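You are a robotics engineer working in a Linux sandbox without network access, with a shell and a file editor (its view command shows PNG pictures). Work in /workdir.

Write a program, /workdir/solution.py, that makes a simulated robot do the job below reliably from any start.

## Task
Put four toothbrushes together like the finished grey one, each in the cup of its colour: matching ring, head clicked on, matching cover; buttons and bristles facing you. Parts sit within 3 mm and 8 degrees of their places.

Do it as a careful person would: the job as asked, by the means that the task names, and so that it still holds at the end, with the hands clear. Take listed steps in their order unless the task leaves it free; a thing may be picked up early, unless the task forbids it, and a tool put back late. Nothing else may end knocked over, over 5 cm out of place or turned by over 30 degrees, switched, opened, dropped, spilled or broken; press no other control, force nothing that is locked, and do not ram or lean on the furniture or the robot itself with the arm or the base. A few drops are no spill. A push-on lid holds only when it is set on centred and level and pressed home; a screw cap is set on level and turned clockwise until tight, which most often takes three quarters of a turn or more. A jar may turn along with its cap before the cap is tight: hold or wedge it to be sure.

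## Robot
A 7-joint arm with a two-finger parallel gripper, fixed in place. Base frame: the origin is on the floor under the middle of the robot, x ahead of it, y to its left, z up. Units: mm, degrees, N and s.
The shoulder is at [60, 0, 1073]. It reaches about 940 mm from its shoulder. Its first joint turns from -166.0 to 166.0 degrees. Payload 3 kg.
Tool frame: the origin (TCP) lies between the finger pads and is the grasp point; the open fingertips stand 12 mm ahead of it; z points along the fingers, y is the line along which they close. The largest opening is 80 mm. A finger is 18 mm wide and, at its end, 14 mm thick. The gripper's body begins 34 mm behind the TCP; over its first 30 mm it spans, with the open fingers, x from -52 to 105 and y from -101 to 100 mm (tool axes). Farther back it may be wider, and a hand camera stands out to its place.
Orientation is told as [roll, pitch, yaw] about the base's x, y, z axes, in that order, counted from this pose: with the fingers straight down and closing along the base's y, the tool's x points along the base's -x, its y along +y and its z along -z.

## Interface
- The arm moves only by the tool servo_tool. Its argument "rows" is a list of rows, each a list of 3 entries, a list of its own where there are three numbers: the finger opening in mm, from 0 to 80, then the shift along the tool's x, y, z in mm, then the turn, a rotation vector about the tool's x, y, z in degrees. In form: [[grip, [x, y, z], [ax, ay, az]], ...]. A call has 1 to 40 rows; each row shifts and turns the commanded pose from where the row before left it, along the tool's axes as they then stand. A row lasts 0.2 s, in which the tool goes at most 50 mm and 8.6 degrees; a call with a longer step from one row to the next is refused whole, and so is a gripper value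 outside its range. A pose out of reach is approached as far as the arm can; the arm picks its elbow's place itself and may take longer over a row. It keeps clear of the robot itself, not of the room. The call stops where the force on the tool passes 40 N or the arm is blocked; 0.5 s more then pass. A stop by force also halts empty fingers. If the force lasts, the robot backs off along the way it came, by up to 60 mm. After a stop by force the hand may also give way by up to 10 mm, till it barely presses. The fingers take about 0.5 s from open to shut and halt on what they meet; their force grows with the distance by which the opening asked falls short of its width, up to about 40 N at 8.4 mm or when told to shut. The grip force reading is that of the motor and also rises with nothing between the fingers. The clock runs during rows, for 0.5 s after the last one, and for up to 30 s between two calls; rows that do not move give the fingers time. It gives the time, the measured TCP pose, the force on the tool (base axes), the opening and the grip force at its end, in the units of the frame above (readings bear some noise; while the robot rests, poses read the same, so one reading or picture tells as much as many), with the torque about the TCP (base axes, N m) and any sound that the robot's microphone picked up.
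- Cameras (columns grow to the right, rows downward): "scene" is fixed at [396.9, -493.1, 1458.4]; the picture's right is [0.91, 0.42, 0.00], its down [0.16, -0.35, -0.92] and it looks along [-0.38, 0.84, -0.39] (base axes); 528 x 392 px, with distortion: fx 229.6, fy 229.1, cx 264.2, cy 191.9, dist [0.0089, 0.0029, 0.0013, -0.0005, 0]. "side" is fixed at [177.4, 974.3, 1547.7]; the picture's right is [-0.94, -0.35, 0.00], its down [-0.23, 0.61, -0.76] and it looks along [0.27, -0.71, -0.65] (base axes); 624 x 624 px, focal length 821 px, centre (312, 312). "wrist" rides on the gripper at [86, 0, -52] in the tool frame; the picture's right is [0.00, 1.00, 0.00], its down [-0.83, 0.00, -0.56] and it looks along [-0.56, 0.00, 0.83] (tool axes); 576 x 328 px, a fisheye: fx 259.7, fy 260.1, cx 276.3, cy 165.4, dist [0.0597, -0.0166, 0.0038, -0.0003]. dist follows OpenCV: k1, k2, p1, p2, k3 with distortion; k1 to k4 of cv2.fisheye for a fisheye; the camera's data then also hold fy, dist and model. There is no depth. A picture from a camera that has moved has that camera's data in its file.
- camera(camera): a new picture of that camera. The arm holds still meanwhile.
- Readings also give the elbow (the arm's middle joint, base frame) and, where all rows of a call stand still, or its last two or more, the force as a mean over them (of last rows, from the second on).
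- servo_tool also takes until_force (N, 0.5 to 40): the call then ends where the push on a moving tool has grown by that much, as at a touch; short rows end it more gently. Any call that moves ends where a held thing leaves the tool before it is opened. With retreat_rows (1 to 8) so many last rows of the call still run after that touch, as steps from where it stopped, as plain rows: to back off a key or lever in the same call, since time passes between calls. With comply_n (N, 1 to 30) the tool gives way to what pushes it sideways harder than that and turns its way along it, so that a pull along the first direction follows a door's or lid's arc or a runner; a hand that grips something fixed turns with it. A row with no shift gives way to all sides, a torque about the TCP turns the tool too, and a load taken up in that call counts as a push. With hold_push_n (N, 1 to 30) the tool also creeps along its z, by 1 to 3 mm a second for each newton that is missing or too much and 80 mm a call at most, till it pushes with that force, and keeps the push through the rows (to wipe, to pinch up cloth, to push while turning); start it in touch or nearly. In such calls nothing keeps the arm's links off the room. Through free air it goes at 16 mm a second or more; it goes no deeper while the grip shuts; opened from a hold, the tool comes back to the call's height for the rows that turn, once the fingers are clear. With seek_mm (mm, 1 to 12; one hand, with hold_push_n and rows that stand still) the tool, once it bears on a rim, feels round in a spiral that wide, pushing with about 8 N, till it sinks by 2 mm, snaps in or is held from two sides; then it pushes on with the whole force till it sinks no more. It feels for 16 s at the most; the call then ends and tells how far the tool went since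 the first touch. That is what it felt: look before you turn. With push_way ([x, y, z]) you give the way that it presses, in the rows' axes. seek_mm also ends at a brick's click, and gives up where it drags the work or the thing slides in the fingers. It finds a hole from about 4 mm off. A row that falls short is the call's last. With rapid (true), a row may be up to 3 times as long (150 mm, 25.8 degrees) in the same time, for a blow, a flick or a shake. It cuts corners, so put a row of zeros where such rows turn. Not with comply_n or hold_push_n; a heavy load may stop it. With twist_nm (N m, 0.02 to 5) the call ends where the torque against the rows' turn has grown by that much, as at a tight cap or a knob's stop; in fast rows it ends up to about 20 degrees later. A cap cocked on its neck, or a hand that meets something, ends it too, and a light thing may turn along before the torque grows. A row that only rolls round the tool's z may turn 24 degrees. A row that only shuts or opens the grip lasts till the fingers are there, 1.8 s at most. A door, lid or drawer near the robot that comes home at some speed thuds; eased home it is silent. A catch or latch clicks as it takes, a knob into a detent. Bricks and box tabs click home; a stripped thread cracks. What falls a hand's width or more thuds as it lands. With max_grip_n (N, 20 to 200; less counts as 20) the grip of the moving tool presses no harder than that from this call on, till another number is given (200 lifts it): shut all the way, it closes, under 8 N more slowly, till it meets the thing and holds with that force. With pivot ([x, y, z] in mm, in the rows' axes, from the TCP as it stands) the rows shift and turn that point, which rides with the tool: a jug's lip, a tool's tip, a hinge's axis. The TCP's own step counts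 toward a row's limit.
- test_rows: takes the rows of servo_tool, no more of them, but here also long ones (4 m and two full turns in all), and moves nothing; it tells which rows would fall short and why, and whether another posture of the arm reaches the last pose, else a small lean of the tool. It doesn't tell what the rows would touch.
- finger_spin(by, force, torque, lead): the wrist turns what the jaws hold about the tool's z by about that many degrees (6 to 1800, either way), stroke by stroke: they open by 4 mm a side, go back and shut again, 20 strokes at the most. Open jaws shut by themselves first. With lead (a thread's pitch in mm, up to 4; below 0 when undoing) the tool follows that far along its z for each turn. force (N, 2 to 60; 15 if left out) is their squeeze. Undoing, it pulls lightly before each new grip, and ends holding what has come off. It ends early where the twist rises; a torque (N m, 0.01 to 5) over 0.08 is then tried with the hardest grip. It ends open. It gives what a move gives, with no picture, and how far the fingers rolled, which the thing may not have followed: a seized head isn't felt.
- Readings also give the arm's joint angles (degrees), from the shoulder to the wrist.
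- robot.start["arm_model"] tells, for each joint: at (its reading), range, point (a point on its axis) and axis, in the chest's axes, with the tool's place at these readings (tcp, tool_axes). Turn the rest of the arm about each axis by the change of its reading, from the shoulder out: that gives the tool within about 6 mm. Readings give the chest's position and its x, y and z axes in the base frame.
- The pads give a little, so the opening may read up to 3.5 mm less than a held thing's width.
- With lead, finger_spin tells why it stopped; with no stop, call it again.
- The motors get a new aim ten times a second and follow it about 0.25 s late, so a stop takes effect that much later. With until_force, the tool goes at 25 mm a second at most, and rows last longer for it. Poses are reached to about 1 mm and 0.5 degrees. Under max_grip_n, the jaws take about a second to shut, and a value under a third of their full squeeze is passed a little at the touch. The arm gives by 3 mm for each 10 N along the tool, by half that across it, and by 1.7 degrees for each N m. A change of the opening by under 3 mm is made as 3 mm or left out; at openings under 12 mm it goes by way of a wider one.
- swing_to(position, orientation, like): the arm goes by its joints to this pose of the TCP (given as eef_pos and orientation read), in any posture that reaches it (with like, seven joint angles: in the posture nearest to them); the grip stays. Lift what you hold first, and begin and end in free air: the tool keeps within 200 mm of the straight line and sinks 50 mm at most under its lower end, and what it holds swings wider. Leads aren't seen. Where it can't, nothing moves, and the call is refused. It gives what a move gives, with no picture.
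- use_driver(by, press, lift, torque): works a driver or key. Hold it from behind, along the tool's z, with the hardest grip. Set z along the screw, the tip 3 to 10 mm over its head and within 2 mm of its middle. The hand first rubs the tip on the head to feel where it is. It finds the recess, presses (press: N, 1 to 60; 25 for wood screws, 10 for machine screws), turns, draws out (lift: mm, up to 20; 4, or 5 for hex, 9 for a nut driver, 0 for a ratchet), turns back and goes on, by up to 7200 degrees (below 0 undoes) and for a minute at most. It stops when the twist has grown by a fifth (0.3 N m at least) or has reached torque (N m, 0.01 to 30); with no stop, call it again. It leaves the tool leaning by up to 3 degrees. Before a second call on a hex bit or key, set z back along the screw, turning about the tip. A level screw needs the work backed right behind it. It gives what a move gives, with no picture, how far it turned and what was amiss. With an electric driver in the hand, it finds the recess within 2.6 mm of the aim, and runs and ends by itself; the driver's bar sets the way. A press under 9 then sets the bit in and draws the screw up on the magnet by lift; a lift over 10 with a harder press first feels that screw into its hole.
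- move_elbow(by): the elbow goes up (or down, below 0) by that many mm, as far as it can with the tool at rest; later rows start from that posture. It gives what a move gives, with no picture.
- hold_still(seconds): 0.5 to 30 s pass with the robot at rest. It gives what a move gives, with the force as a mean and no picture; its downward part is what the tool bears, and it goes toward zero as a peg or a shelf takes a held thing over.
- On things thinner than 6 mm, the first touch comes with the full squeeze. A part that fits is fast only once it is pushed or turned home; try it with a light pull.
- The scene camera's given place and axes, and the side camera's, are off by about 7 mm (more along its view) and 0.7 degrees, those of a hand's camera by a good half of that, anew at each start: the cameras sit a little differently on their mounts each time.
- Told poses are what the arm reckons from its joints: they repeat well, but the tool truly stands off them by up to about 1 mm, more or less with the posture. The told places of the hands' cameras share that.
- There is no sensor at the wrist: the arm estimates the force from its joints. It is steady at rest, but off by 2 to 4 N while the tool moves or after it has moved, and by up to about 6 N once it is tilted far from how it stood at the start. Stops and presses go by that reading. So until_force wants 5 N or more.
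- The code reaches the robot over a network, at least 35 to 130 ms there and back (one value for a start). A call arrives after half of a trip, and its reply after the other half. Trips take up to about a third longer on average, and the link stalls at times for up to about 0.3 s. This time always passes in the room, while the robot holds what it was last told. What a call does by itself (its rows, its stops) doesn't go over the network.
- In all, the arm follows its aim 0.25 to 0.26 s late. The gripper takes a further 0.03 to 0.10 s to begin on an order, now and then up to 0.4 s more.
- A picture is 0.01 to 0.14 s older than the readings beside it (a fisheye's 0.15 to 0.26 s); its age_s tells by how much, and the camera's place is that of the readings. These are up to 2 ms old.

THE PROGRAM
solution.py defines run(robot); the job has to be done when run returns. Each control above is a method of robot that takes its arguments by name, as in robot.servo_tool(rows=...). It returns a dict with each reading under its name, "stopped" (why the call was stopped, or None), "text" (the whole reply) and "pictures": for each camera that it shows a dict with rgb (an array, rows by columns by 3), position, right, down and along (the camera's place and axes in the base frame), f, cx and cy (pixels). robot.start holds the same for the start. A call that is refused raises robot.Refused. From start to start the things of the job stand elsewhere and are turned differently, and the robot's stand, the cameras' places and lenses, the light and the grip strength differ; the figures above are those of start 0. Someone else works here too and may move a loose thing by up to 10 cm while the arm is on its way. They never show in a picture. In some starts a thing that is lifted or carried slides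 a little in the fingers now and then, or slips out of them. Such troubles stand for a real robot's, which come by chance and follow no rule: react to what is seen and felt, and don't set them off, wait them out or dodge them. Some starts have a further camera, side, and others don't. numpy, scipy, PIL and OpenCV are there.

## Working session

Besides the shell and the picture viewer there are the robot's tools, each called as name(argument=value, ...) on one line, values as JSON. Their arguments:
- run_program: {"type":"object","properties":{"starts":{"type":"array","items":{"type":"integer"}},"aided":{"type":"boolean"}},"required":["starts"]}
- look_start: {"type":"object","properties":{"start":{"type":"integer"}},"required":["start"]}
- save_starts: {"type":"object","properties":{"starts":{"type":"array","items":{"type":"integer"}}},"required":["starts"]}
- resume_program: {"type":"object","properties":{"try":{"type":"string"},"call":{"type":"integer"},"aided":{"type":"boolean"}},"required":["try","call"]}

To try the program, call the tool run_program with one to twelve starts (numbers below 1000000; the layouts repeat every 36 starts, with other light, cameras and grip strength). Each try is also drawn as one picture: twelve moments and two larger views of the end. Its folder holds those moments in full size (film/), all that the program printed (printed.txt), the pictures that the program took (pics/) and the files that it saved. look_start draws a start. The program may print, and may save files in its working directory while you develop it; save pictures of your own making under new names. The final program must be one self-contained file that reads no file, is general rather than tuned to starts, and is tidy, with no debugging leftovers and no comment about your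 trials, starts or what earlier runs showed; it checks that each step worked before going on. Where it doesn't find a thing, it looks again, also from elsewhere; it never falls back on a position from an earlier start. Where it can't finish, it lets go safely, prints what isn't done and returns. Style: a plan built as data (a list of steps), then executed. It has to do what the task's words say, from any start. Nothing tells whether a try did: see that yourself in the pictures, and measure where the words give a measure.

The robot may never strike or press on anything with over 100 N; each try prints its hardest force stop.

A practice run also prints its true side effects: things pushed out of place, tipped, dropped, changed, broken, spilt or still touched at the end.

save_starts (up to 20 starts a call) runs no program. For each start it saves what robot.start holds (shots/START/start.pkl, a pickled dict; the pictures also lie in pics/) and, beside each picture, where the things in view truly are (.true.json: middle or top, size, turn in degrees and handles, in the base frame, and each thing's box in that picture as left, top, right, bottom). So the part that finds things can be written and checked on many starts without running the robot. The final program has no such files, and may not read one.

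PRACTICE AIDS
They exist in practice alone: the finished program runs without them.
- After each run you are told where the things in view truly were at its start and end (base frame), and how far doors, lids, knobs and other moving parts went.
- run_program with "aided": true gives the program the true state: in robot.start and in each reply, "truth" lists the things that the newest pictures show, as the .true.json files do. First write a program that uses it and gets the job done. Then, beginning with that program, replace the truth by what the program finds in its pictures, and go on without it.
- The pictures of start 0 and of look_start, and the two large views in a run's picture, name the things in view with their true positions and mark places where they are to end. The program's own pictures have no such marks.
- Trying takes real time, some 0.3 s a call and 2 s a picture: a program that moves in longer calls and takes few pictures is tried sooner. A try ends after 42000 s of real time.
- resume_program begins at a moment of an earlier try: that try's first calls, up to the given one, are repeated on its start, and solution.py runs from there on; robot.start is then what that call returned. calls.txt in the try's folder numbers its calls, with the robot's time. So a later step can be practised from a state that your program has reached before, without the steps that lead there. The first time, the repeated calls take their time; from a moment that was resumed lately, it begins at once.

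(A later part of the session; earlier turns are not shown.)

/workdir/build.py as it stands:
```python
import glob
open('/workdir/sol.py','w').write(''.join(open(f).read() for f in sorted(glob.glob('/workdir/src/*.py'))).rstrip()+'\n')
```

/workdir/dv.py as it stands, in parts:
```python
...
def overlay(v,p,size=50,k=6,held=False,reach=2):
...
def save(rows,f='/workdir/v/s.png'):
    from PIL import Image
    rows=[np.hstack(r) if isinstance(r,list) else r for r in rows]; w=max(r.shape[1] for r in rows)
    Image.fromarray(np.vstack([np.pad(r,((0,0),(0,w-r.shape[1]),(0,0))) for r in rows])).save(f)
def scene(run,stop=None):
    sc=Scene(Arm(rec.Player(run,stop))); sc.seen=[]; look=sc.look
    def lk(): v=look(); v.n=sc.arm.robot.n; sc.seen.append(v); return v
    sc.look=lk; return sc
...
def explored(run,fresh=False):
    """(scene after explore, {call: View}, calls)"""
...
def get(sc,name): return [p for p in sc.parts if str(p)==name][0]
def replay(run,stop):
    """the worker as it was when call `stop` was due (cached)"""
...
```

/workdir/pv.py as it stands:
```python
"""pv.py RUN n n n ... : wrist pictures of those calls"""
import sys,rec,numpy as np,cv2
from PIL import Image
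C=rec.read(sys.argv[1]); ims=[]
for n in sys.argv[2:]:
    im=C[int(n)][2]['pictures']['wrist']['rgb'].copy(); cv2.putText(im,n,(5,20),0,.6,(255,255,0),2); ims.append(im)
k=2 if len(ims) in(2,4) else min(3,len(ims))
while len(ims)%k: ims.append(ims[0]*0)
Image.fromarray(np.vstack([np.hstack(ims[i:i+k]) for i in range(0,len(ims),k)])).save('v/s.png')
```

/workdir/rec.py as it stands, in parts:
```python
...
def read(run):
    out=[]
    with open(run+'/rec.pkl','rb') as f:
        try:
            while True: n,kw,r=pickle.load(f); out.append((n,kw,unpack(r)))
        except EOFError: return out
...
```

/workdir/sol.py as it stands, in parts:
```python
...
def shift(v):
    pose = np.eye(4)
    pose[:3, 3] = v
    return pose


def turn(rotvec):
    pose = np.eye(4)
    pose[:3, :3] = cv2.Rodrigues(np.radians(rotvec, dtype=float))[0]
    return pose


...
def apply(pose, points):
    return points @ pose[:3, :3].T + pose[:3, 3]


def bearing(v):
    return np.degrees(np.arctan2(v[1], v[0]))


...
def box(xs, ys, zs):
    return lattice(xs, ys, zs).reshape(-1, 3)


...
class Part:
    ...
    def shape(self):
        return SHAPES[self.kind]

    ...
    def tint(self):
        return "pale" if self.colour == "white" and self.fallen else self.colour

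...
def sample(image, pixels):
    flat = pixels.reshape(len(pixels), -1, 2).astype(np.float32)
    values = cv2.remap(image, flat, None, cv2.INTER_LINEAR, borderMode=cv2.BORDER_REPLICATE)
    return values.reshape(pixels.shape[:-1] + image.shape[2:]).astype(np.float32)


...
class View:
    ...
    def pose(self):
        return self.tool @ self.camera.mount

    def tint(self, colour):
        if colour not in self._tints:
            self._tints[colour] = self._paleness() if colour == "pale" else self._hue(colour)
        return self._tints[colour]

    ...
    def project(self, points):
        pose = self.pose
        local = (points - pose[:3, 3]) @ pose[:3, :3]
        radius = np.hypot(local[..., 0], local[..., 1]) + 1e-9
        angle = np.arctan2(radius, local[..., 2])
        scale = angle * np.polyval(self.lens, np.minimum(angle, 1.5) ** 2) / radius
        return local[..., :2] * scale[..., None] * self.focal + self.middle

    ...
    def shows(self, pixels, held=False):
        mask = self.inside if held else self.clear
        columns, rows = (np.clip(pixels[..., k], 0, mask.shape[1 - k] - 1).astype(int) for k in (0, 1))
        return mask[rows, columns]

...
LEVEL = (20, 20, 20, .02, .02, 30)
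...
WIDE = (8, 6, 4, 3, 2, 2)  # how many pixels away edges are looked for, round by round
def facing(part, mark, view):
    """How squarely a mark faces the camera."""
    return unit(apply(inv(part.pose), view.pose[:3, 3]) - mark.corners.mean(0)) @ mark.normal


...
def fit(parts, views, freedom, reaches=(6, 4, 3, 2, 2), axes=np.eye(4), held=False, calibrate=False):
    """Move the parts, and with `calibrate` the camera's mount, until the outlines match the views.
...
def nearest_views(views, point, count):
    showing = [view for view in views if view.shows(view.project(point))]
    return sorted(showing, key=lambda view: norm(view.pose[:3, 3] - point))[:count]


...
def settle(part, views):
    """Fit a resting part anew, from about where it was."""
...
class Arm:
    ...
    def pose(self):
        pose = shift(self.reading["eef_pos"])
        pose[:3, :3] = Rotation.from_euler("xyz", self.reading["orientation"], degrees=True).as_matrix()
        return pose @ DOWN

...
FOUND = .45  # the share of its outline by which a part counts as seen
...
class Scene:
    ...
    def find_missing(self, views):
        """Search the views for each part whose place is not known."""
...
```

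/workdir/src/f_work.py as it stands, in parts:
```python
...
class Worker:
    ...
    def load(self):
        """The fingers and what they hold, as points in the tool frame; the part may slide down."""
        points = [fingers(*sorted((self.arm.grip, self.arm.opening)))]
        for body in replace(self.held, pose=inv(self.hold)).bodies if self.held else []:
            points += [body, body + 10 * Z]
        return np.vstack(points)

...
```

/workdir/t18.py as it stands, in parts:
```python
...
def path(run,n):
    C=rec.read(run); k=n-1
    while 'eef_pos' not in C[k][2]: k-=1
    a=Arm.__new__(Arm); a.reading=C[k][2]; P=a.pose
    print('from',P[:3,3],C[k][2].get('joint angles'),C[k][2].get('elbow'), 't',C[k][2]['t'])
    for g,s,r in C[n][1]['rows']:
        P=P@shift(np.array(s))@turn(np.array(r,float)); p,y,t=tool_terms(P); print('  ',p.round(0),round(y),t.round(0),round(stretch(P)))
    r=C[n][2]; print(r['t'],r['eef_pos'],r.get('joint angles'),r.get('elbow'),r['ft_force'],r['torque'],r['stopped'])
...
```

```bash
cd /workdir && python - <<'E'
import rec
C=rec.read('runs/027_start20')
for i in range(165,284):
    n,kw,r=C[i]
    if i>270 or n!='camera' and n!='test_rows' and (165<i<190 or 215<i<245): print(i,n,r.get('eef_pos') if isinstance(r,dict) else '',r.get('orientation') if isinstance(r,dict) else '',r.get('gripper_width') if isinstance(r,dict) else '')
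E
python tl.py runs/027_start20 | cut -c1-200 | head -60
```

```text
166 servo_tool [476.9, 558.7, 1157.8] [-0.1, 0.0, -154.7] 80.0
169 servo_tool [382.2, 486.8, 971.5] [0.1, -0.1, -145.4] 39.1
171 servo_tool [382.1, 486.9, 933.1] [0.1, -0.1, -10.6] 39.1
173 servo_tool [380.9, 486.8, 933.7] [0.0, -0.2, 34.6] 39.1
175 servo_tool [352.2, 437.2, 929.3] [0.0, -1.1, 59.7] 39.1
177 servo_tool [352.1, 437.0, 903.7] [0.0, -1.0, 59.6] 39.1
178 servo_tool [352.4, 437.4, 880.3] [0.1, -1.4, 59.5] 39.1
179 servo_tool [352.8, 437.4, 880.2] [-0.1, -1.5, 59.5] 22.7
180 servo_tool [351.7, 437.3, 928.9] [0.1, -1.3, 59.5] 22.7
182 servo_tool [235.6, 547.3, 933.1] [0.2, 0.2, 0.2] 22.7
184 servo_tool [234.2, 547.0, 880.1] [-0.2, -0.4, -0.3] 22.7
185 servo_tool [234.2, 547.0, 880.1] [-0.2, -0.4, -0.4] 34.6
186 servo_tool [234.4, 547.4, 929.9] [-0.2, -0.4, -0.4] 34.6
187 servo_tool [234.4, 547.4, 929.9] [-0.2, -0.4, -0.4] 0.0
188 servo_tool [234.4, 547.4, 929.9] [-0.2, -0.4, -0.4] 79.8
189 servo_tool [233.7, 547.3, 1158.3] [-0.2, -0.1, -0.4] 79.8
216 servo_tool [449.3, 578.8, 1156.9] [-0.2, 0.3, -154.6] 79.8
219 servo_tool [292.7, 545.7, 930.3] [-0.1, 0.0, -179.3] 38.6
221 servo_tool [292.6, 547.4, 928.6] [-0.3, 0.4, 70.2] 38.6
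223 servo_tool [292.8, 547.8, 930.1] [0.2, 0.1, 0.5] 38.6
225 servo_tool [274.8, 546.6, 931.4] [0.0, 31.2, -179.4] 38.6
227 servo_tool [274.9, 547.1, 907.6] [0.0, 31.2, -179.9] 38.6
228 servo_tool [274.6, 547.4, 882.8] [0.0, 31.2, -180.0] 38.6
229 servo_tool [274.6, 547.4, 882.9] [0.0, 31.1, 180.0] 24.8
230 servo_tool [274.7, 547.1, 931.6] [0.0, 31.2, -180.0] 24.8
232 servo_tool [293.4, 544.0, 1003.7] [-0.4, -59.8, 90.4] 24.8
234 servo_tool [293.0, 544.1, 954.5] [0.7, -60.2, 89.4] 24.8
235 servo_tool [293.0, 544.0, 954.5] [0.7, -60.2, 89.4] 36.8
236 servo_tool [292.1, 544.3, 1005.0] [0.7, -60.2, 89.4] 36.8
237 servo_tool [292.0, 544.3, 1005.0] [0.9, -60.2, 89.3] 21.6
238 servo_tool [293.0, 543.9, 1004.9] [-0.3, -59.8, 90.3] 21.6
239 servo_tool [292.7, 543.9, 1004.9] [-0.5, -60.2, 90.4] 21.6
240 servo_tool [292.7, 543.9, 1004.9] [-0.5, -60.2, 90.4] 33.6
241 servo_tool [292.9, 543.4, 1006.3] [0.0, -45.3, 90.0] 33.6
242 servo_tool [293.1, 543.8, 1056.1] [0.0, -45.3, 90.0] 33.6
243 servo_tool [293.0, 543.8, 1056.1] [0.0, -45.3, 90.0] 0.0
244 servo_tool [293.0, 543.8, 1056.1] [0.0, -45.3, 90.0] 79.8
271 camera None None None
272 servo_tool [423.7, 598.1, 1157.9] [0.0, 0.1, -155.0] 79.8
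273 camera None None None
274 move_elbow [423.2, 598.3, 1158.0] [0.1, -0.1, -154.8] 79.8
275 servo_tool [250.1, 503.7, 1031.0] [0.1, -0.2, 45.1] 79.8
276 camera None None None
277 servo_tool [334.9, 504.5, 1031.1] [0.5, 0.0, 135.4] 79.8
278 camera None None None
279 servo_tool [249.6, 589.5, 1031.4] [0.2, -0.3, -20.9] 79.8
280 camera None None None
281 servo_tool [334.5, 589.1, 1031.2] [-0.1, -0.1, -134.7] 79.8
282 camera None None None
283 servo_tool [334.2, 588.8, 1157.5] [-0.1, -0.1, -134.7] 79.8
0 start 0  t 0.0 [311.7, 267.6, 1204.4] [0.0, -0.1, 0.1] F [0.0, 0.0, 0.0] w 80.0 0.0  
1 servo 4  t 1.4 [311.7, 267.6, 1204.4] [0.0, -0.1, 0.1] F [-0.2, -0.1, 0.1] w 80.0 0.1  
2 servo 4  t 2.8 [311.8, 267.6, 1204.4] [0.0, -0.1, 1.9] F [-1.0, 1.7, 1.9] w 80.0 0.0  
3 camera 
4 servo 15  t 6.5 [311.8, 268.0, 1204.8] [0.3, 0.1, 91.8] F [-0.6, 0.9, 0.0] w 80.0 0.2  
5 camera 
6 servo 11  t 9.6 [598.3, 206.7, 1204.4] [-0.2, 0.0, 60.7] F [-0.9, 1.5, 1.3] w 80.0 0.0  
7 camera 
8 servo 7  t 11.7 [477.6, 275.4, 1204.4] [0.0, -0.1, 33.6] F [0.1, 0.7, -0.7] w 80.0 0.1  
9 camera 
10 servo 7  t 13.8 [463.2, 413.4, 1205.0] [0.2, 0.1, 5.7] F [0.4, 0.0, 0.1] w 80.0 0.0  
11 camera 
12 servo 9  t 21.0 [264.9, 528.0, 1154.6] [0.1, -0.2, 45.2] F [0.2, 0.6, 2.6] w 80.0 0.0  
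13 camera 
14 servo 7  t 23.1 [364.7, 431.1, 1154.7] [-0.2, 0.1, 45.3] F [0.1, 0.1, 2.6] w 80.0 0.1  
15 camera 
16 servo 7  t 25.2 [461.1, 334.5, 1154.2] [0.0, 0.1, 45.4] F [-1.0, 0.5, 1.1] w 80.0 0.0  
17 camera 
18 servo 7  t 27.3 [558.9, 235.9, 1154.2] [0.0, 0.1, 44.9] F [1.0, 1.4, 0.6] w 80.0 0.0  
19 camera 
20 servo 8  t 29.6 [618.6, 366.8, 1154.7] [0.0, -0.1, 80.2] F [-1.8, 1.5, 1.5] w 80.0 0.0  
21 camera 
22 servo 7  t 31.8 [520.1, 464.4, 1154.6] [0.0, -0.1, 80.2] F [2.1, 1.4, 1.6] w 80.0 0.1  
23 camera 
24 servo 12  t 34.9 [494.6, 491.3, 1154.4] [0.0, 0.1, 10.0] F [0.1, 0.8, 0.1] w 80.0 0.0  
25 camera 
26 servo 7  t 37.0 [394.5, 588.4, 1154.2] [0.0, 0.1, 10.0] F [1.3, -0.3, 1.3] w 80.0 0.0  
27 camera 
28 servo 9  t 39.5 [416.4, 606.5, 1154.4] [-0.1, 0.1, -33.2] F [-0.1, 0.4, 1.6] w 80.0 0.1  
29 camera 
30 servo 8  t 41.8 [543.0, 507.7, 1155.4] [0.1, -0.2, -39.6] F [-1.7, -0.4, 1.3] w 80.0 0.0  
31 camera 
32 servo 25  t 47.5 [537.9, 512.9, 1155.1] [-0.1, 0.1, 130.0] F [-1.2, 0.6, -0.1] w 80.0 0.0  
33 camera 
34 servo 7  t 49.6 [619.9, 423.6, 1153.9] [0.1, -0.1, 130.0] F [-1.4, 1.0, 1.0] w 80.0 0.0  
35 camera 
36 servo 13  t 52.9 [592.0, 459.8, 1154.2] [0.1, 0.2, -154.9] F [-0.3, 0.4, 0.9] w 80.0 0.1  
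37 camera 
38 servo 8  t 55.3 [455.5, 580.1, 1155.2] [-0.1, -0.4, -154.6] F [0.6, 0.2, -0.8] w 80.0 0.0  
39 camera 
40 test_rows 
41 servo 29  t 93.7 [644.0, 431.6, 924.2] [0.0, -0.4, 29.3] F [0.6, 0.2, 1.8] w 33.8 0.0  
42 camera 
43 servo 19  t 98.5 [643.0, 431.8, 931.2] [0.3, 0.0, 99.2] F [-0.2, 0.4, 0.8] w 33.8 0.0  
44 camera 
45 servo 9 6 t 101.1 [641.9, 431.9, 908.0] [-0.2, 0.1, 98.7] F [1.0, 1.2, 1.3] w 33.8 0.1  
46 servo 9 6 t 103.5 [643.0, 431.0, 883.2] [0.1, 0.0, 99.1] F [0.5, 1.3, 0.6] w 33.8 0.0  
47 servo 4  t 105.3 [643.0, 431.1, 883.3] [0.1, 0.0, 99.1] F [0.5, 1.2, 0.7] w 20.8 19.4  
48 servo 9  t 107.8 [643.0, 431.2, 932.7] [0.1, 0.0, 99.1] F [-0.6, 2.0, 0.3] w 20.6 19.8  
49 camera 
      49 bristle cover [643. 430. 924.] {'yaw': 99.0, 'tilt': 0}
50 servo 12  t 111.2 [392.2, 447.8, 941.7] [0.1, 0.0, 89.9] F [-1.1, -0.3, 0.4] w 20.6 19.5  
51 camera 
      51 bristle cover [393. 447. 933.] {'yaw': 90.0, 'tilt': 0}
52 servo 18 6 t 115.5 [392.3, 447.9, 891.0] [0.1, 0.0, 89.9] F [0.1, 0.9, 3.3] w 20.6 19.3 stopped in row 17: the force on the tool changed by as much as was asked; the commanded pose now lies on the 
53 servo 4  t 117.1 [392.3, 447.9, 891.0] [0.1, 0.0, 89.9] F [0.5, 1.3, 2.6] w 32.5 0.1  
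54 servo 8  t 119.3 [392.3, 448.3, 941.2] [0.1, 0.0, 89.9] F [-1.2, 0.8, 1.1] w 32.5 0.0  
55 servo 4  t 121.7 [392.3, 448.2, 941.2] [0.1, 0.0, 89.9] F [-1.3, 0.9, 1.2] w 0.0 13.7  
56 servo 4  t 123.5 [392.3, 448.2, 941.2] [0.1, 0.0, 89.9] F [-1.2, 0.7, 1.1] w 79.8 0.1  
57 test_rows Traceback (most recent call last):
  File "/workdir/tl.py", line 9, in <module>
    if 'eef_pos' in r: print(i,n[:5],len(kw.get('rows',[])),kw.get('until_force',''),'t',r['t'],r['eef_pos'],r['orientation'],'F',r['ft_force'],'w',r['gripper_width'],r['grasp_force'],r.get('stopped') or '',r.get('heard') or '')
                       ~~~~~^^^^^^^^^^^^^^^^^^^^^^^^^^^^^^^^^^^^^^^^^^^^^^^^^^^^^^^^^^^^^^^^^^^^^^^^^^^^^^^^^^^^^^^^^^^^^^^^^^^^^^^^^^^^^^^^^^^^^^^^^^^^^^^^^^^^^^^^^^^^^^^^^^^^^^^^^^^^^^^^^^^^^^^^^^^^^^^^^^^^^^^^^^^^^^^^^^^^^^^^
BrokenPipeError: [Errno 32] Broken pipe
```

```bash
cd /workdir && python pv.py runs/027_start20 276 278 280 282
```

```text
(no output)
```

View /workdir/v/s.png

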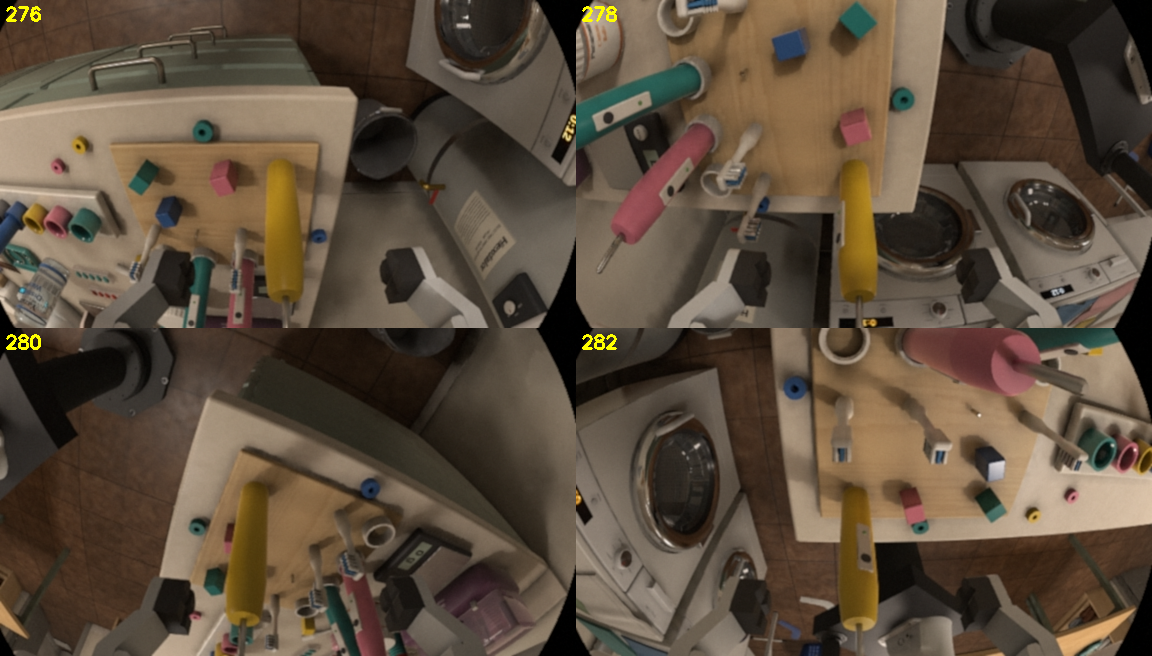

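```bash
cd /workdir && cat > t53.py <<'E'
from dv import *
run='runs/027_start20'
sc,V,C=explored(run)
for n in (276,278,280,282):
    v=V[n]; t=[t for t in v.truth if 'handle' in t['name'] and abs(t['centre'][0]-293)<10] if v.truth else None
    print(n,t)
p=Part('handle','yellow',shift((293,546,868))@turn(111*Z))
fit([p],[V[n] for n in (276,278,280,282)],LEVEL,WIDE); print(p.foot,p.match)
m=p.shape.marks[0]
for n in (278,282):
  v=V[n]
  for spin in range(-30,31,6):
    q=replace(p,pose=p.pose@turn(spin*Z))
    inner = box(*np.linspace(m.corners[0], m.corners[-1], 5)[1:-1].T)
    aside = (m.corners[-1, 0] + 3.5) * X
    px=v.project(apply(q.pose, np.array([inner, inner + aside, inner - aside])))
    print(n,spin,round(facing(q,m,v),2),sample(v.tint('white'),px).mean(1),sample(v.tint('yellow'),px).mean(1),v.shows(px).all(), sample(v.rgb,px)[0].mean(0))
print(sc.camera.cast)
E
python t53.py 2>&1 | tail -32
```

```text
276 [{'name': 'toothbrush handle', 'centre': [293.0, 546.0, 950.0], 'size': [27.0, 27.0, 165.0], 'yaw': 112.0, 'tilt': 0, 'foot_top_z': [868.0, 1033.0]}]
278 [{'name': 'toothbrush handle', 'centre': [293.0, 546.0, 950.0], 'size': [27.0, 27.0, 165.0], 'yaw': 112.0, 'tilt': 0, 'foot_top_z': [868.0, 1033.0]}]
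280 [{'name': 'toothbrush handle', 'centre': [293.0, 546.0, 950.0], 'size': [27.0, 27.0, 165.0], 'yaw': 112.0, 'tilt': 0, 'foot_top_z': [868.0, 1033.0]}]
282 [{'name': 'toothbrush handle', 'centre': [293.0, 546.0, 950.0], 'size': [27.0, 27.0, 165.0], 'yaw': 112.0, 'tilt': 0, 'foot_top_z': [868.0, 1033.0]}]
[292.27 546.86 868.24] 0.8757631257631258
278 -30 0.58 [0.23 0.78 0.  ] [0.66 0.   1.  ] True [136.15 105.81  49.3 ]
278 -24 0.53 [0.32 0.75 0.  ] [0.5 0.  1. ] True [130.56 103.41  56.3 ]
278 -18 0.47 [0.43 0.81 0.  ] [0.33 0.   1.  ] True [126.22 102.63  64.56]
278 -12 0.41 [0.57 0.9  0.  ] [0.14 0.   1.  ] True [121.11 101.67  73.11]
278 -6 0.34 [0.74 0.98 0.  ] [0.   0.   0.96] True [116.15  99.67  77.74]
278 0 0.27 [0.88 0.99 0.07] [0.   0.   0.66] True [106.89  92.15  73.78]
278 6 0.2 [0.87 0.99 0.41] [0.  0.  0.2] True [97.19 83.59 66.37]
278 12 0.13 [0.85 0.99 0.85] [0. 0. 0.] True [92.07 78.85 62.3 ]
278 18 0.05 [0.86 0.88 0.82] [0. 0. 0.] True [92.15 78.37 62.  ]
278 24 -0.03 [0.89 0.69 0.81] [0.   0.06 0.  ] True [94.56 80.33 63.89]
278 30 -0.11 [0.91 0.65 0.86] [0.   0.22 0.  ] True [97.33 82.74 65.96]
282 -30 0.35 [0.05 0.46 0.32] [0.23 0.   0.26] True [130.74 101.93  61.7 ]
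282 -24 0.42 [0.1  0.47 0.39] [0.16 0.   0.23] True [122.41  96.22  60.74]
282 -18 0.48 [0.14 0.33 0.5 ] [0.11 0.09 0.23] True [112.3   89.26  57.78]
282 -12 0.53 [0.2  0.21 0.45] [0.04 0.35 0.24] True [102.56  82.85  55.78]
282 -6 0.58 [0.22 0.15 0.4 ] [0.   0.66 0.28] True [95.78 78.48 55.93]
282 0 0.62 [0.35 0.   0.36] [0.   0.81 0.31] True [89.41 73.48 54.15]
282 6 0.66 [0.38 0.   0.34] [0.   1.   0.27] True [92.3  76.63 57.19]
282 12 0.68 [0.25 0.   0.2 ] [0.07 1.   0.2 ] True [90.67 74.   51.  ]
282 18 0.7 [0.29 0.   0.2 ] [0.33 0.99 0.28] True [95.81 75.89 46.63]
282 24 0.71 [0.14 0.01 0.17] [0.37 0.77 0.18] True [97.78 75.15 41.04]
282 30 0.71 [0.21 0.11 0.18] [0.66 0.67 0.07] True [102.67  77.74  37.04]
[1.13 1.   0.86]
```

```bash
cd /workdir && python tl.py runs/027_start35 160 1005 -c 2>&1 | cut -c1-160 | grep -i "head" | head -70; python - <<'E'
import rec
C=rec.read('/workdir/runs/027_start35')
print([i for i in range(500,570) if C[i][0]=='camera'])
E
```

```text
      162 brush head [ 702.  313. 1062.] {'yaw': -45.0, 'tilt': 0}
      179 brush head [415. 559. 875.] {'yaw': -119.0, 'tilt': 91}
      403 brush head [459. 577. 960.] {'yaw': -41.0, 'tilt': 0}
      405 brush head [ 666.  348. 1111.] {'yaw': -41.0, 'tilt': 0}
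      412 brush head [ 666.  349. 1062.] {'yaw': -43.0, 'tilt': 0}
      458 brush head [419. 616. 961.] {'yaw': -41.0, 'tilt': 3}
      460 brush head [ 630.  383. 1112.] {'yaw': -42.0, 'tilt': 3}
      467 brush head [ 631.  384. 1062.] {'yaw': -45.0, 'tilt': 0}
      568 brush head [413. 553. 875.] {'yaw': -120.0, 'tilt': 91}
      613 brush head [413. 550. 875.] {'yaw': -121.0, 'tilt': 91}
      659 brush head [411. 544. 875.] {'yaw': -122.0, 'tilt': 91}
      745 brush head [411. 544. 925.] {'yaw': -119.0, 'tilt': 91}
      751 brush head [442. 500. 876.] {'yaw': -131.0, 'tilt': 85}
      837 brush head [441. 499. 926.] {'yaw': -131.0, 'tilt': 86}
      839 brush head [463. 449. 927.] {'yaw': -150.0, 'tilt': 84}
      847 brush head [463. 449. 876.] {'yaw': -150.0, 'tilt': 85}
      889 brush head [462. 582. 960.] {'yaw': 180.0, 'tilt': 1}
      900 brush head [461. 581. 910.] {'yaw': 180.0, 'tilt': 0}
[503, 506, 508, 510, 513, 516, 519, 523, 525, 527, 529, 531, 533, 535, 537, 539, 541, 543, 545, 547, 549, 552, 554, 556, 558, 561, 568]
```

```bash
cd /workdir && python pv.py runs/027_start35 552 554 556 561; sed -n '/set_aside white head 503/,/pink cover pink 926/p' runs/027_start35/log.txt | cut -c1-200 | head -80
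```

```text
set_aside white head 503
   elbow 100 38
SETBACK 520 set aside white head - its pose stays unclear
put_back 520
review 520
   lost []
the:26@0 
set_aside white head 549
   grasp 33 75 [(-20, 30), (90, 50)]
   w 3.4
SETBACK 564 set aside white head - the fingers closed to 3 mm
put_back 564
review 564
   lost []
the:26@0 
set_aside white head 594
   grasp 33 75 [(-21, 30), (90, 50)]
   w 0.0
SETBACK 609 set aside white head - the fingers closed to 0 mm
put_back 609
review 609
   lost []
the:28@0 
set_aside white head 639
   elbow 74 44
   grasp 36 75 [(-22, 26), (90, 55)]
   w 3.4
SETBACK 655 set aside white head - the fingers closed to 3 mm
put_back 655
review 655
   lost []
the:26@0 
set_aside white head 685
SETBACK 701 set aside white head - its pose stays unclear
put_back 701
review 701
   lost []
the:29@0 
set_aside white head 730
   elbow 75 48
   grasp 103 14 [(158, 4), (123, 7)]
   w 13.0
SETBACK 746 set aside white head - the arm fell short (stopped in row 7: the held thing left the tool; the commanded pose is now the measured one)
put_back 746
review 747
   lost []
the:6 pco:6 tco:6 
square teal 777
   track 0.81 [ 0.5 -0.3  0. ]
   spin -8.7
   w 22.0
   track 0.83 [ 0.2 -0.1  0. ]
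   spin -1.8
fit_on white head teal 789
SETBACK 794 fit on white head - it is not where it was
put_back 794
review 794
   lost []
the:28@0 
set_aside white head 823
   grasp 101 15 [(139, 1), (120, 2)]
   w 13.0
review 844
   lost []
the:28@0 
set_aside white head 873
   grasp 35 74 [(120, 30), (90, 55)]
   w 11.5
   short 0.3
review 896
   elbow 84 34
   lost []
pco:10 
fit_on pink cover pink 926
```

View /workdir/v/s.png

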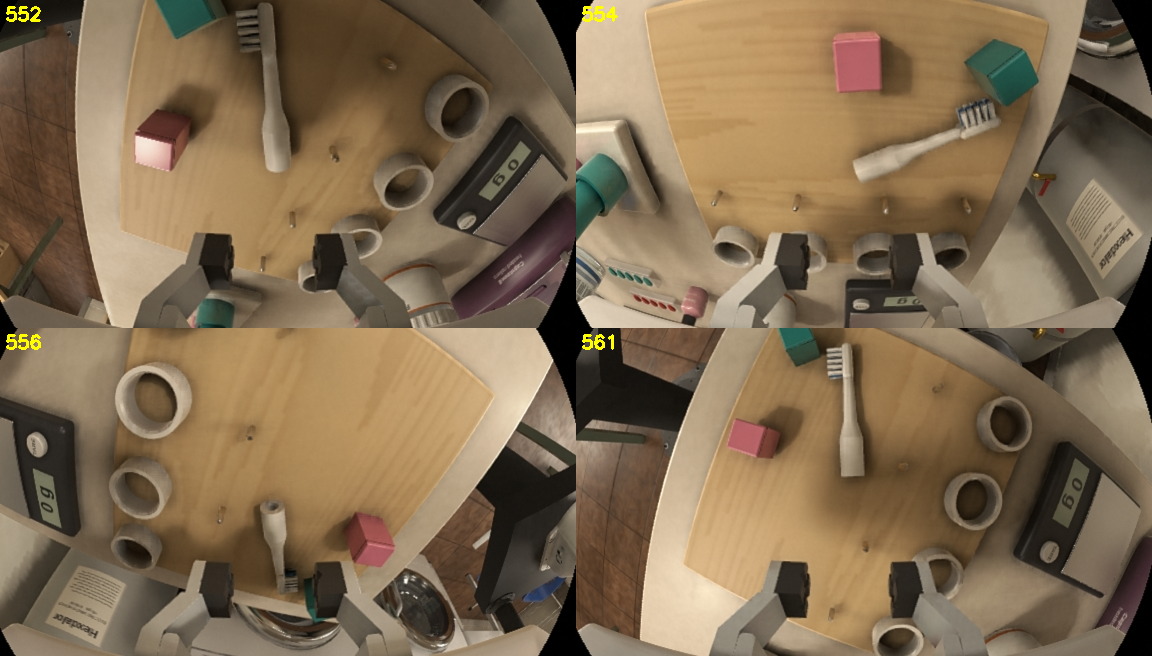

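```bash
cd /workdir && cat > t54.py <<'E'
from dv import *
run='runs/027_start35'
w=replay(run,549)
sc,V,C=explored(run)
for v in V.values(): v.camera=w.scene.camera
h=[p for p in w.scene.loose if p.kind=='head'][0]
print(h.foot,h.axis,h.match)
ns=[n for n in V if 520<n<550]
vs=nearest_views([V[n] for n in ns],h.centre,8)
save([[overlay(v,h,120,3) for v in vs[:4]],[overlay(v,h,120,3) for v in vs[4:8]],
 [cv2.warpAffine((np.dstack([v.tint('pale')]*3)*170).astype(np.uint8),np.array([[3,0,-(v.project(h.centre)[0]-60)*3],[0,3,-(v.project(h.centre)[1]-60)*3]]),(360,360)) for v in vs[:4]]])
E
timeout 550 python t54.py 2>&1 | tail -3
```

```text
   w 24.2
end call 174 camera
[461.26 579.04 867.48] [0. 0. 1.] 0.5443839314807057
```

View /workdir/v/s.png

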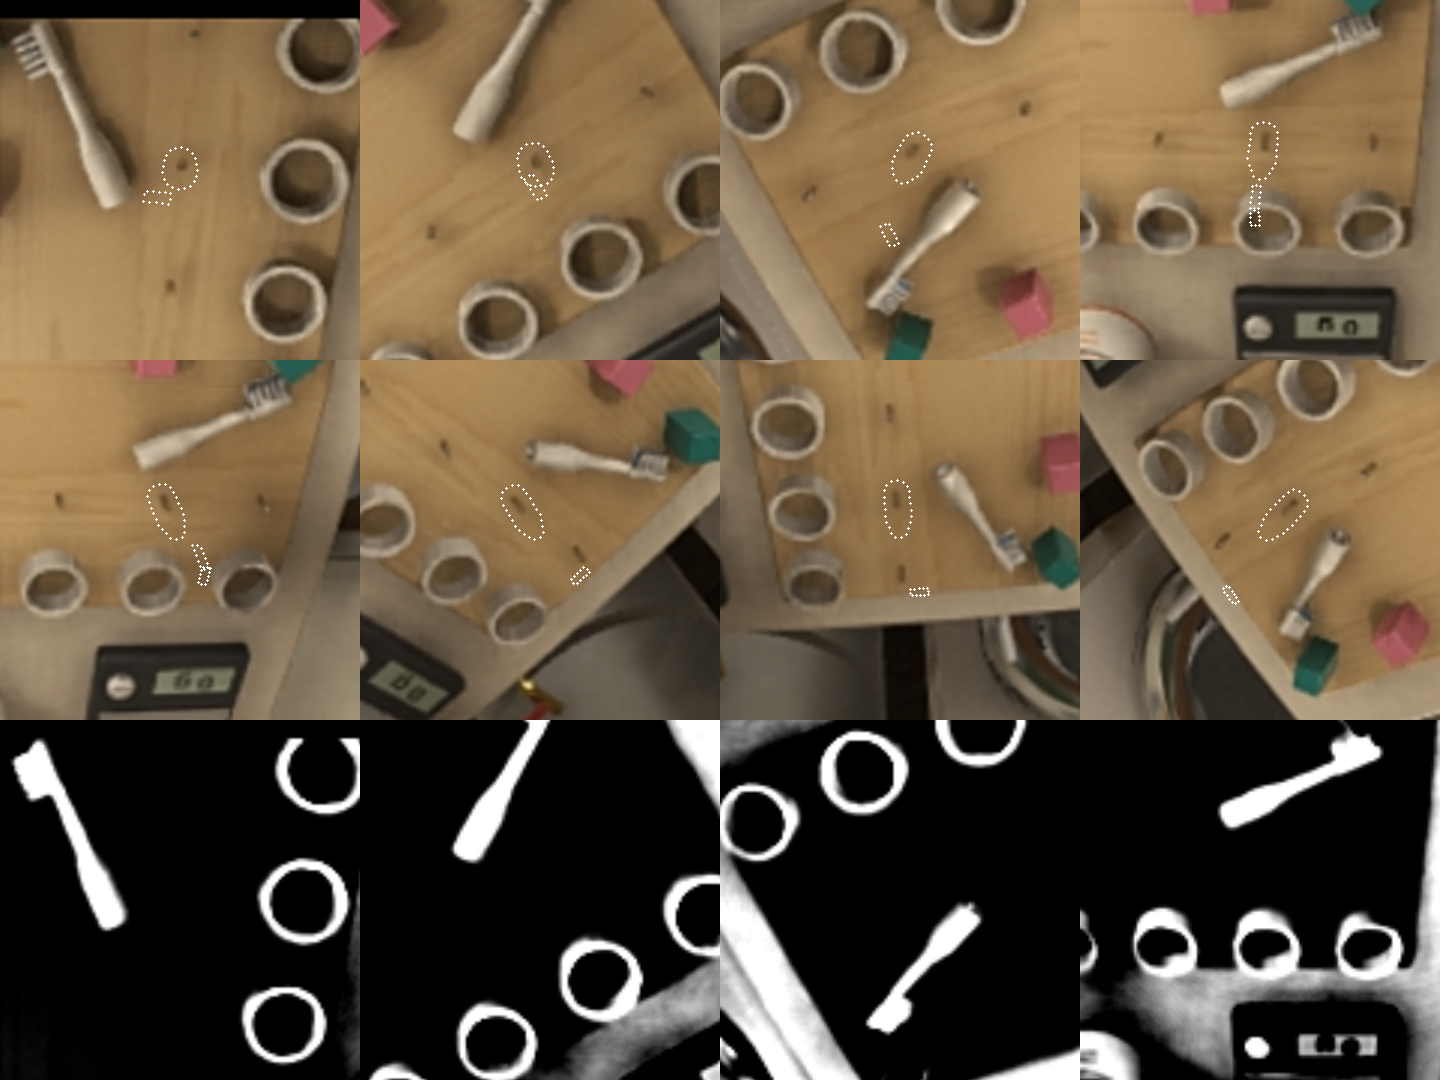

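```bash
cd /workdir && cat hack.py devsolution.py rec.py; ls runs/027_start35
```

```text
SALT=0; KINDS_TO_DROP=["handle"]
# dev only: let one long part fall early in its carry
_send0=Arm._send; _lift0=Worker.lift; _st={}
def _lift(w):
    if 'rng' not in _st:
        r=_st['rng']=np.random.default_rng(int(w.arm.robot.start['pictures']['wrist']['rgb'].sum())+SALT)
        _st['kind']=r.choice(KINDS_TO_DROP); _st['left']=int(r.integers(4))
    if w.held.kind==_st['kind']:
        _st['left']-=1
    _lift0(w)
    if _st['left']==-1: _st['armed']=True; _st['left']=-5
def _send(a,rows,**kw):
    if _st.get('armed') and len(rows)>6:
        _st['armed']=False; k=int(len(rows)*_st['rng'].uniform(.05,.55)); print('   DROP',_st['kind'],k,len(rows))
        _send0(a,rows[:k]+[[a.opening+5]+r[1:] for r in rows[k:k+3]]); _send0(a,a._still(3)); a.reading=dict(a.reading,stopped='the held thing left the tool'); return True
    return _send0(a,rows,**kw)
Arm._send=_send; Worker.lift=_lift
import sys; sys.path.insert(0,'/workdir')
import sol,rec,traceback,numpy,os,pickle
def run(robot):
    sys.stdout=open('log.txt','w',buffering=1); numpy.set_printoptions(suppress=True,linewidth=200,legacy='1.25')
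    if robot.start.get('t',1)>0:
        w=pickle.load(open('/workdir/resume.pkl','rb'))
        def init(s,r): s.__dict__=w.__dict__; s.arm.robot=r
        sol.Worker.__init__=init
        def explore(s): pass
        sol.Worker.explore=explore
    if os.path.exists('/workdir/hack.py'): exec(open('/workdir/hack.py').read(),sol.__dict__)
    try: sol.run(rec.Recorder(robot))
    except Exception: print(traceback.format_exc())
"""dev only: record a try's replies, or play them back offline"""
import pickle,cv2,numpy as np,copy
def pack(r):
    r=dict(r); r['pictures']={k:dict(v,rgb=cv2.imencode('.png',np.ascontiguousarray(v['rgb']))[1]) for k,v in r.get('pictures',{}).items() if k=='wrist'}; return r
def unpack(r):
    for v in r['pictures'].values(): v['rgb']=cv2.imdecode(v['rgb'],1)
    return r
class Recorder:
    def __init__(s,robot):
        s.robot=robot; s.start=robot.start; s.Refused=robot.Refused; s.f=open('rec.pkl','wb'); s.n=0; s.put('start',{},robot.start)
    def put(s,name,kw,r): pickle.dump((name,kw,pack(r)),s.f); s.f.flush()
    def __getattr__(s,name):
        def call(**kw):
            r=getattr(s.robot,name)(**kw); s.n+=1; s.put(name,kw,r); s.last=r; return r
        return call
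def read(run):
    out=[]
    with open(run+'/rec.pkl','rb') as f:
        try:
            while True: n,kw,r=pickle.load(f); out.append((n,kw,unpack(r)))
        except EOFError: return out
class End(BaseException): pass
class Player:
    class Refused(Exception): pass
    def __init__(s,run,stop=None): s.calls=read(run)[:stop]; s.start=s.calls[0][2]; s.n=0
    def __getattr__(s,name):
        if name.startswith('__'): raise AttributeError(name)
        def call(**kw):
            s.n+=1
            if s.n>=len(s.calls) or s.calls[s.n][0]!=name: raise End(f'call {s.n} {name}')
            s.last=s.calls[s.n][2]; return s.last
        return call
calls.txt
film
film.png
log.txt
pics
printed.txt
rec.pkl
sc.pkl
solution.py
w549.pkl
```

```bash
cd /workdir && rm runs/027_start35/w549.pkl; cat > t55.py <<'E'
"""collect surveys that hold fallen long parts"""
from dv import *
import os
out=[]
for run in sorted(glob.glob('runs/0[12]*_start*')):
    if not os.path.exists(run+'/rec.pkl') or run<'runs/015': continue
    C=[]
    with open(run+'/rec.pkl','rb') as f:
        try:
            while True: C.append(pickle.load(f))
        except EOFError: pass
    if C[0][2].get('t',1)>0: continue
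    ep={}
    for i,(n,kw,r) in enumerate(C):
        if n=='camera':
            for t in r.get('truth') or []:
                if ('head' in t['name'] or 'handle' in t['name']) and 'brush' in t['name'] and t.get('tilt',0)>15 and 860<t['centre'][2]<(900 if 'head' in t['name'] else 940):
                    key=next((k for k in ep if k[0]==t['name'] and norm(np.array(k[1])-t['centre'])<1.5),(t['name'],tuple(t['centre']),t['yaw'],t['tilt']))
                    ep.setdefault(key,[]).append((i,r['pictures']['wrist']['position'][2]>1190))
    for k,v in ep.items():
        if sum(h for _,h in v)>=8: print(run,k,sum(h for _,h in v),sum(not h for _,h in v)); out.append((run,k,v))
pickle.dump(out,open('fallen.pkl','wb'))
E
python t55.py; python - <<'E'
import sys; sys.path.insert(0,'/workdir')
import rec
C=rec.read('/workdir/runs/027_start35')
print([t for t in C[552][2]['truth'] if 'head' in t['name']])
E
```

```text
runs/020_start0 ('brush head', (295.0, 500.0, 872.0), 14.0, 96) 14 3
runs/020_start0 ('brush head', (303.0, 545.0, 875.0), 11.0, 91) 14 3
runs/020_start0 ('brush head', (295.0, 552.0, 875.0), 10.0, 91) 44 12
runs/023_start15 ('brush head', (594.0, 430.0, 879.0), -38.0, 84) 161 43
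runs/026_start22 ('brush head', (341.0, 419.0, 876.0), -31.0, 85) 14 4
runs/026_start22 ('brush head', (343.0, 384.0, 876.0), -120.0, 85) 14 4
runs/026_start27 ('toothbrush handle', (653.0, 341.0, 887.0), 46.0, 91) 188 28
runs/026_start30 ('toothbrush handle', (371.0, 437.0, 880.0), -38.0, 91) 14 4
runs/026_start30 ('toothbrush handle', (330.0, 463.0, 880.0), -120.0, 91) 14 4
runs/026_start30 ('brush head', (395.0, 431.0, 876.0), 171.0, 94) 37 55
runs/026_start30 ('brush head', (331.0, 445.0, 876.0), 58.0, 94) 14 4
runs/027_start20 ('toothbrush handle', (375.0, 474.0, 879.0), -27.0, 91) 14 4
runs/027_start20 ('brush head', (624.0, 538.0, 867.0), -159.0, 91) 163 105
runs/027_start20 ('toothbrush handle', (279.0, 547.0, 879.0), -86.0, 91) 14 4
runs/027_start27 ('toothbrush handle', (584.0, 367.0, 913.0), -21.0, 66) 14 4
runs/027_start30 ('toothbrush handle', (435.0, 352.0, 880.0), -127.0, 91) 14 4
runs/027_start30 ('brush head', (423.0, 442.0, 876.0), 121.0, 94) 14 4
runs/027_start30 ('brush head', (329.0, 441.0, 876.0), 60.0, 94) 14 4
runs/027_start35 ('toothbrush handle', (539.0, 525.0, 880.0), 47.0, 91) 14 4
runs/027_start35 ('brush head', (415.0, 559.0, 875.0), -119.0, 91) 74 61
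runs/027_start35 ('toothbrush handle', (452.0, 484.0, 900.0), 39.0, 76) 14 4
runs/027_start35 ('brush head', (413.0, 553.0, 875.0), -120.0, 91) 14 5
runs/027_start35 ('brush head', (413.0, 550.0, 875.0), -121.0, 91) 14 5
runs/027_start35 ('brush head', (411.0, 544.0, 875.0), -122.0, 91) 28 10
runs/027_start35 ('brush head', (442.0, 500.0, 876.0), -131.0, 85) 28 8
runs/027_start35 ('brush head', (463.0, 449.0, 876.0), -150.0, 85) 14 4
[{'name': 'brush head', 'centre': [631.0, 384.0, 1062.0], 'size': [14.0, 19.0, 84.0], 'yaw': -45.0, 'tilt': 0, 'foot_top_z': [1020.0, 1104.0]}, {'name': 'brush head', 'centre': [666.0, 349.0, 1062.0], 'size': [14.0, 19.0, 84.0], 'yaw': -43.0, 'tilt': 0, 'foot_top_z': [1020.0, 1104.0]}, {'name': 'brush head', 'centre': [415.0, 559.0, 875.0], 'size': [14.0, 19.0, 84.0], 'yaw': -119.0, 'tilt': 91, 'foot_top_z': [866.0, 883.0]}, {'name': 'brush head', 'centre': [702.0, 313.0, 1062.0], 'size': [14.0, 19.0, 84.0], 'yaw': -45.0, 'tilt': 0, 'foot_top_z': [1020.0, 1104.0]}]
```

```bash
cd /workdir && cat > t56.py <<'E'
"""store the views of each fallen episode"""
from dv import *
E=pickle.load(open('fallen.pkl','rb')); out=[]; last=None
for run,k,v in E:
    if run!=last:
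        try: sc,V,C=explored(run,True)
        except BaseException as e: print(run,'no replay',e); sc=None
        last=run
    if sc is None: continue
    hi=[i for i,h in v if h]; lo=[i for i,h in v if not h]
    surveys=[[V[i] for i in hi[j:j+14]] for j in range(0,min(len(hi)-13,29),14)]
    close=[V[i] for i in lo if norm(V[i].tool[:3,3]-k[1])<110][:12]
    out.append((run,k,sc,surveys,close)); print(run,k,len(surveys),len(close),flush=True)
pickle.dump(out,open('fallen_views.pkl','wb'))
E
timeout 570 python t56.py 2>&1 | tail -32
```

```text
runs/020_start0 ('brush head', (295.0, 500.0, 872.0), 14.0, 96) 1 3
runs/020_start0 ('brush head', (303.0, 545.0, 875.0), 11.0, 91) 1 3
runs/020_start0 ('brush head', (295.0, 552.0, 875.0), 10.0, 91) 3 3
runs/023_start15 ('brush head', (594.0, 430.0, 879.0), -38.0, 84) 3 0
runs/026_start22 ('brush head', (341.0, 419.0, 876.0), -31.0, 85) 1 4
runs/026_start22 ('brush head', (343.0, 384.0, 876.0), -120.0, 85) 1 4
runs/026_start27 ('toothbrush handle', (653.0, 341.0, 887.0), 46.0, 91) 3 0
runs/026_start30 ('toothbrush handle', (371.0, 437.0, 880.0), -38.0, 91) 1 4
runs/026_start30 ('toothbrush handle', (330.0, 463.0, 880.0), -120.0, 91) 1 4
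runs/026_start30 ('brush head', (395.0, 431.0, 876.0), 171.0, 94) 2 12
runs/026_start30 ('brush head', (331.0, 445.0, 876.0), 58.0, 94) 1 4
runs/027_start20 ('toothbrush handle', (375.0, 474.0, 879.0), -27.0, 91) 1 4
runs/027_start20 ('brush head', (624.0, 538.0, 867.0), -159.0, 91) 3 0
runs/027_start20 ('toothbrush handle', (279.0, 547.0, 879.0), -86.0, 91) 1 4
runs/027_start27 ('toothbrush handle', (584.0, 367.0, 913.0), -21.0, 66) 1 4
runs/027_start30 ('toothbrush handle', (435.0, 352.0, 880.0), -127.0, 91) 1 4
runs/027_start30 ('brush head', (423.0, 442.0, 876.0), 121.0, 94) 1 4
runs/027_start30 ('brush head', (329.0, 441.0, 876.0), 60.0, 94) 1 4
runs/027_start35 ('toothbrush handle', (539.0, 525.0, 880.0), 47.0, 91) 1 4
runs/027_start35 ('brush head', (415.0, 559.0, 875.0), -119.0, 91) 3 12
runs/027_start35 ('toothbrush handle', (452.0, 484.0, 900.0), 39.0, 76) 1 4
runs/027_start35 ('brush head', (413.0, 553.0, 875.0), -120.0, 91) 1 5
runs/027_start35 ('brush head', (413.0, 550.0, 875.0), -121.0, 91) 1 5
runs/027_start35 ('brush head', (411.0, 544.0, 875.0), -122.0, 91) 2 10
runs/027_start35 ('brush head', (442.0, 500.0, 876.0), -131.0, 85) 2 5
runs/027_start35 ('brush head', (463.0, 449.0, 876.0), -150.0, 85) 1 4
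/workdir/t56.py:14: DeprecationWarning: Pickle, copy, and deepcopy support will be removed from itertools in Python 3.14.
  pickle.dump(out,open('fallen_views.pkl','wb'))
```

```bash
cd /workdir && cat > t57.py <<'E'
"""benchmark: find fallen heads in a survey, then settle in close views"""
from dv import *
E=pickle.load(open('fallen_views.pkl','rb')); rows=[]
def from_truth(sc,views,skip):
    T={}
    for v in views:
        for t in v.truth: T[(t['name'],tuple(t['centre']))]=t
    sc.loose=[]
    for t in T.values():
        kind={'toothbrush handle':'handle','brush head':'head','bristle cover':'cover'}.get(t['name'],'ring' if 'ring' in t['name'] else None)
        if kind and norm(np.array(t['centre'])-skip)>3 and t['tilt']<10:
            sc.loose.append(Part(kind,'white',shift(np.append(t['centre'][:2],t['foot_top_z'][0]))@turn(t['yaw']*Z)))
sel=[int(a) for a in sys.argv[1:]]
for j,(run,k,sc,surveys,close) in enumerate(E):
    if 'head' not in k[0] or sel and j not in sel: continue
    row=[]
    for views in surveys[:2]:
        from_truth(sc,views,k[1]); t0=time.time()
        sc.missing=lambda:[('head','white')]; n=len(sc.loose)
        sc.find_missing(views)
        if len(sc.loose)==n: print(j,run,'NOT FOUND'); continue
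        p=sc.loose[-1]; s=f'{j} {run} err {(p.centre-k[1]).round(0)} dir {bearing(p.axis):.0f} m {p.match:.2f} {time.time()-t0:.0f}s'
        if close:
            settle(p,close[:4]); s+=f' | close err {(p.centre-k[1]).round(0)} dir {bearing(p.axis):.0f} m {p.match:.2f}'
            settle(p,close[:5]); s+=f' | {(p.centre-k[1]).round(0)} dir {bearing(p.axis):.0f} m {p.match:.2f}'
        print(s,flush=True)
        for v in views+close: v._tints.clear()
    [v._tints.clear() for v in sc.first_sight[0]]
E
timeout 570 python t57.py 2>&1 | tail -32
```

```text
/workdir/t57.py:3: DeprecationWarning: Pickle, copy, and deepcopy support will be removed from itertools in Python 3.14.
  E=pickle.load(open('fallen_views.pkl','rb')); rows=[]
0 runs/020_start0 err [ 2. -1.  2.] dir -93 m 0.54 14s | close err [ 2. -0.  1.] dir -93 m 0.75 | [ 2. -0.  1.] dir -93 m 0.75
1 runs/020_start0 err [ 2. -0.  1.] dir -89 m 0.62 14s | close err [ 2.  0. -0.] dir -89 m 0.72 | [ 2.  0. -0.] dir -89 m 0.72
2 runs/020_start0 err [2. 0. 1.] dir -89 m 0.61 14s | close err [2. 0. 0.] dir -90 m 0.65 | [2. 0. 0.] dir -90 m 0.68
2 runs/020_start0 err [2. 6. 2.] dir -90 m 0.58 15s | close err [2. 0. 0.] dir -90 m 0.66 | [2. 0. 0.] dir -90 m 0.68
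3 runs/023_start15 err [1. 2. 1.] dir -68 m 0.81 14s
3 runs/023_start15 err [1. 2. 0.] dir -68 m 0.81 14s
4 runs/026_start22 err [-0. -1.  3.] dir -120 m 0.77 14s | close err [-0.  1.  2.] dir -120 m 0.83 | [-0.  1.  2.] dir -120 m 0.83
5 runs/026_start22 err [ 29. -18.  33.] dir 0 m 0.18 4s | close err [ 30. -18.  33.] dir 162 m 0.31 | [ 30. -18.  33.] dir 158 m 0.31
9 runs/026_start30 err [ 2. -0. -0.] dir -98 m 0.73 8s | close err [ 2.  0. -3.] dir -98 m 0.78 | [ 1.  0. -1.] dir -99 m 0.79
9 runs/026_start30 err [1. 0. 0.] dir -98 m 0.75 9s | close err [ 2.  0. -3.] dir -98 m 0.79 | [ 1.  0. -1.] dir -99 m 0.78
10 runs/026_start30 err [ 1. -1. -1.] dir 148 m 0.54 8s | close err [ 1. -0. -2.] dir 148 m 0.74 | [ 1. -0. -2.] dir 148 m 0.74
12 runs/027_start20 err [-204.  -40.   43.] dir 0 m 0.26 3s
12 runs/027_start20 err [-210.  -50.   43.] dir 0 m 0.26 2s
16 runs/027_start30 err [ 2. -2. -0.] dir -149 m 0.61 9s | close err [ 1. -0. -2.] dir -149 m 0.75 | [ 1. -0. -2.] dir -149 m 0.75
17 runs/027_start30 err [ 1. -2. -0.] dir 150 m 0.60 8s | close err [ 1. -1. -2.] dir 150 m 0.76 | [ 1. -1. -2.] dir 150 m 0.75
19 runs/027_start35 err [30. -8. 35.] dir 0 m 0.24 3s | close err [31. -7. 25.] dir -14 m 0.26 | [29. -7. 26.] dir -164 m 0.36
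19 runs/027_start35 err [32. -8. 35.] dir 0 m 0.22 3s | close err [ 40. -12.  14.] dir -23 m 0.31 | [ 40. -10.  17.] dir -16 m 0.40
21 runs/027_start35 err [0. 2. 1.] dir 161 m 0.58 8s | close err [ 1.  3. -1.] dir 160 m 0.82 | [ 1.  3. -1.] dir 161 m 0.83
22 runs/027_start35 err [1. 1. 1.] dir 160 m 0.60 8s | close err [ 1.  2. -1.] dir 160 m 0.75 | [ 1.  2. -1.] dir 160 m 0.78
23 runs/027_start35 err [0. 2. 1.] dir 159 m 0.57 8s | close err [ 1.  3. -1.] dir 158 m 0.81 | [ 1.  3. -0.] dir 158 m 0.83
23 runs/027_start35 err [0. 2. 1.] dir 159 m 0.53 8s | close err [ 1.  3. -1.] dir 158 m 0.81 | [ 1.  3. -0.] dir 158 m 0.83
24 runs/027_start35 err [ 23. -21.  34.] dir 0 m 0.19 3s | close err [ 23. -22.  36.] dir 155 m 0.33 | [ 26. -23.  35.] dir 110 m 0.31
24 runs/027_start35 err [ 22. -21.  34.] dir 0 m 0.24 3s | close err [ 25. -22.  34.] dir 177 m 0.23 | [ 26. -23.  34.] dir 33 m 0.33
25 runs/027_start35 err [-1. -1.  3.] dir 120 m 0.70 8s | close err [-1. -0.  2.] dir 120 m 0.80 | [-1. -0.  2.] dir 120 m 0.80
```

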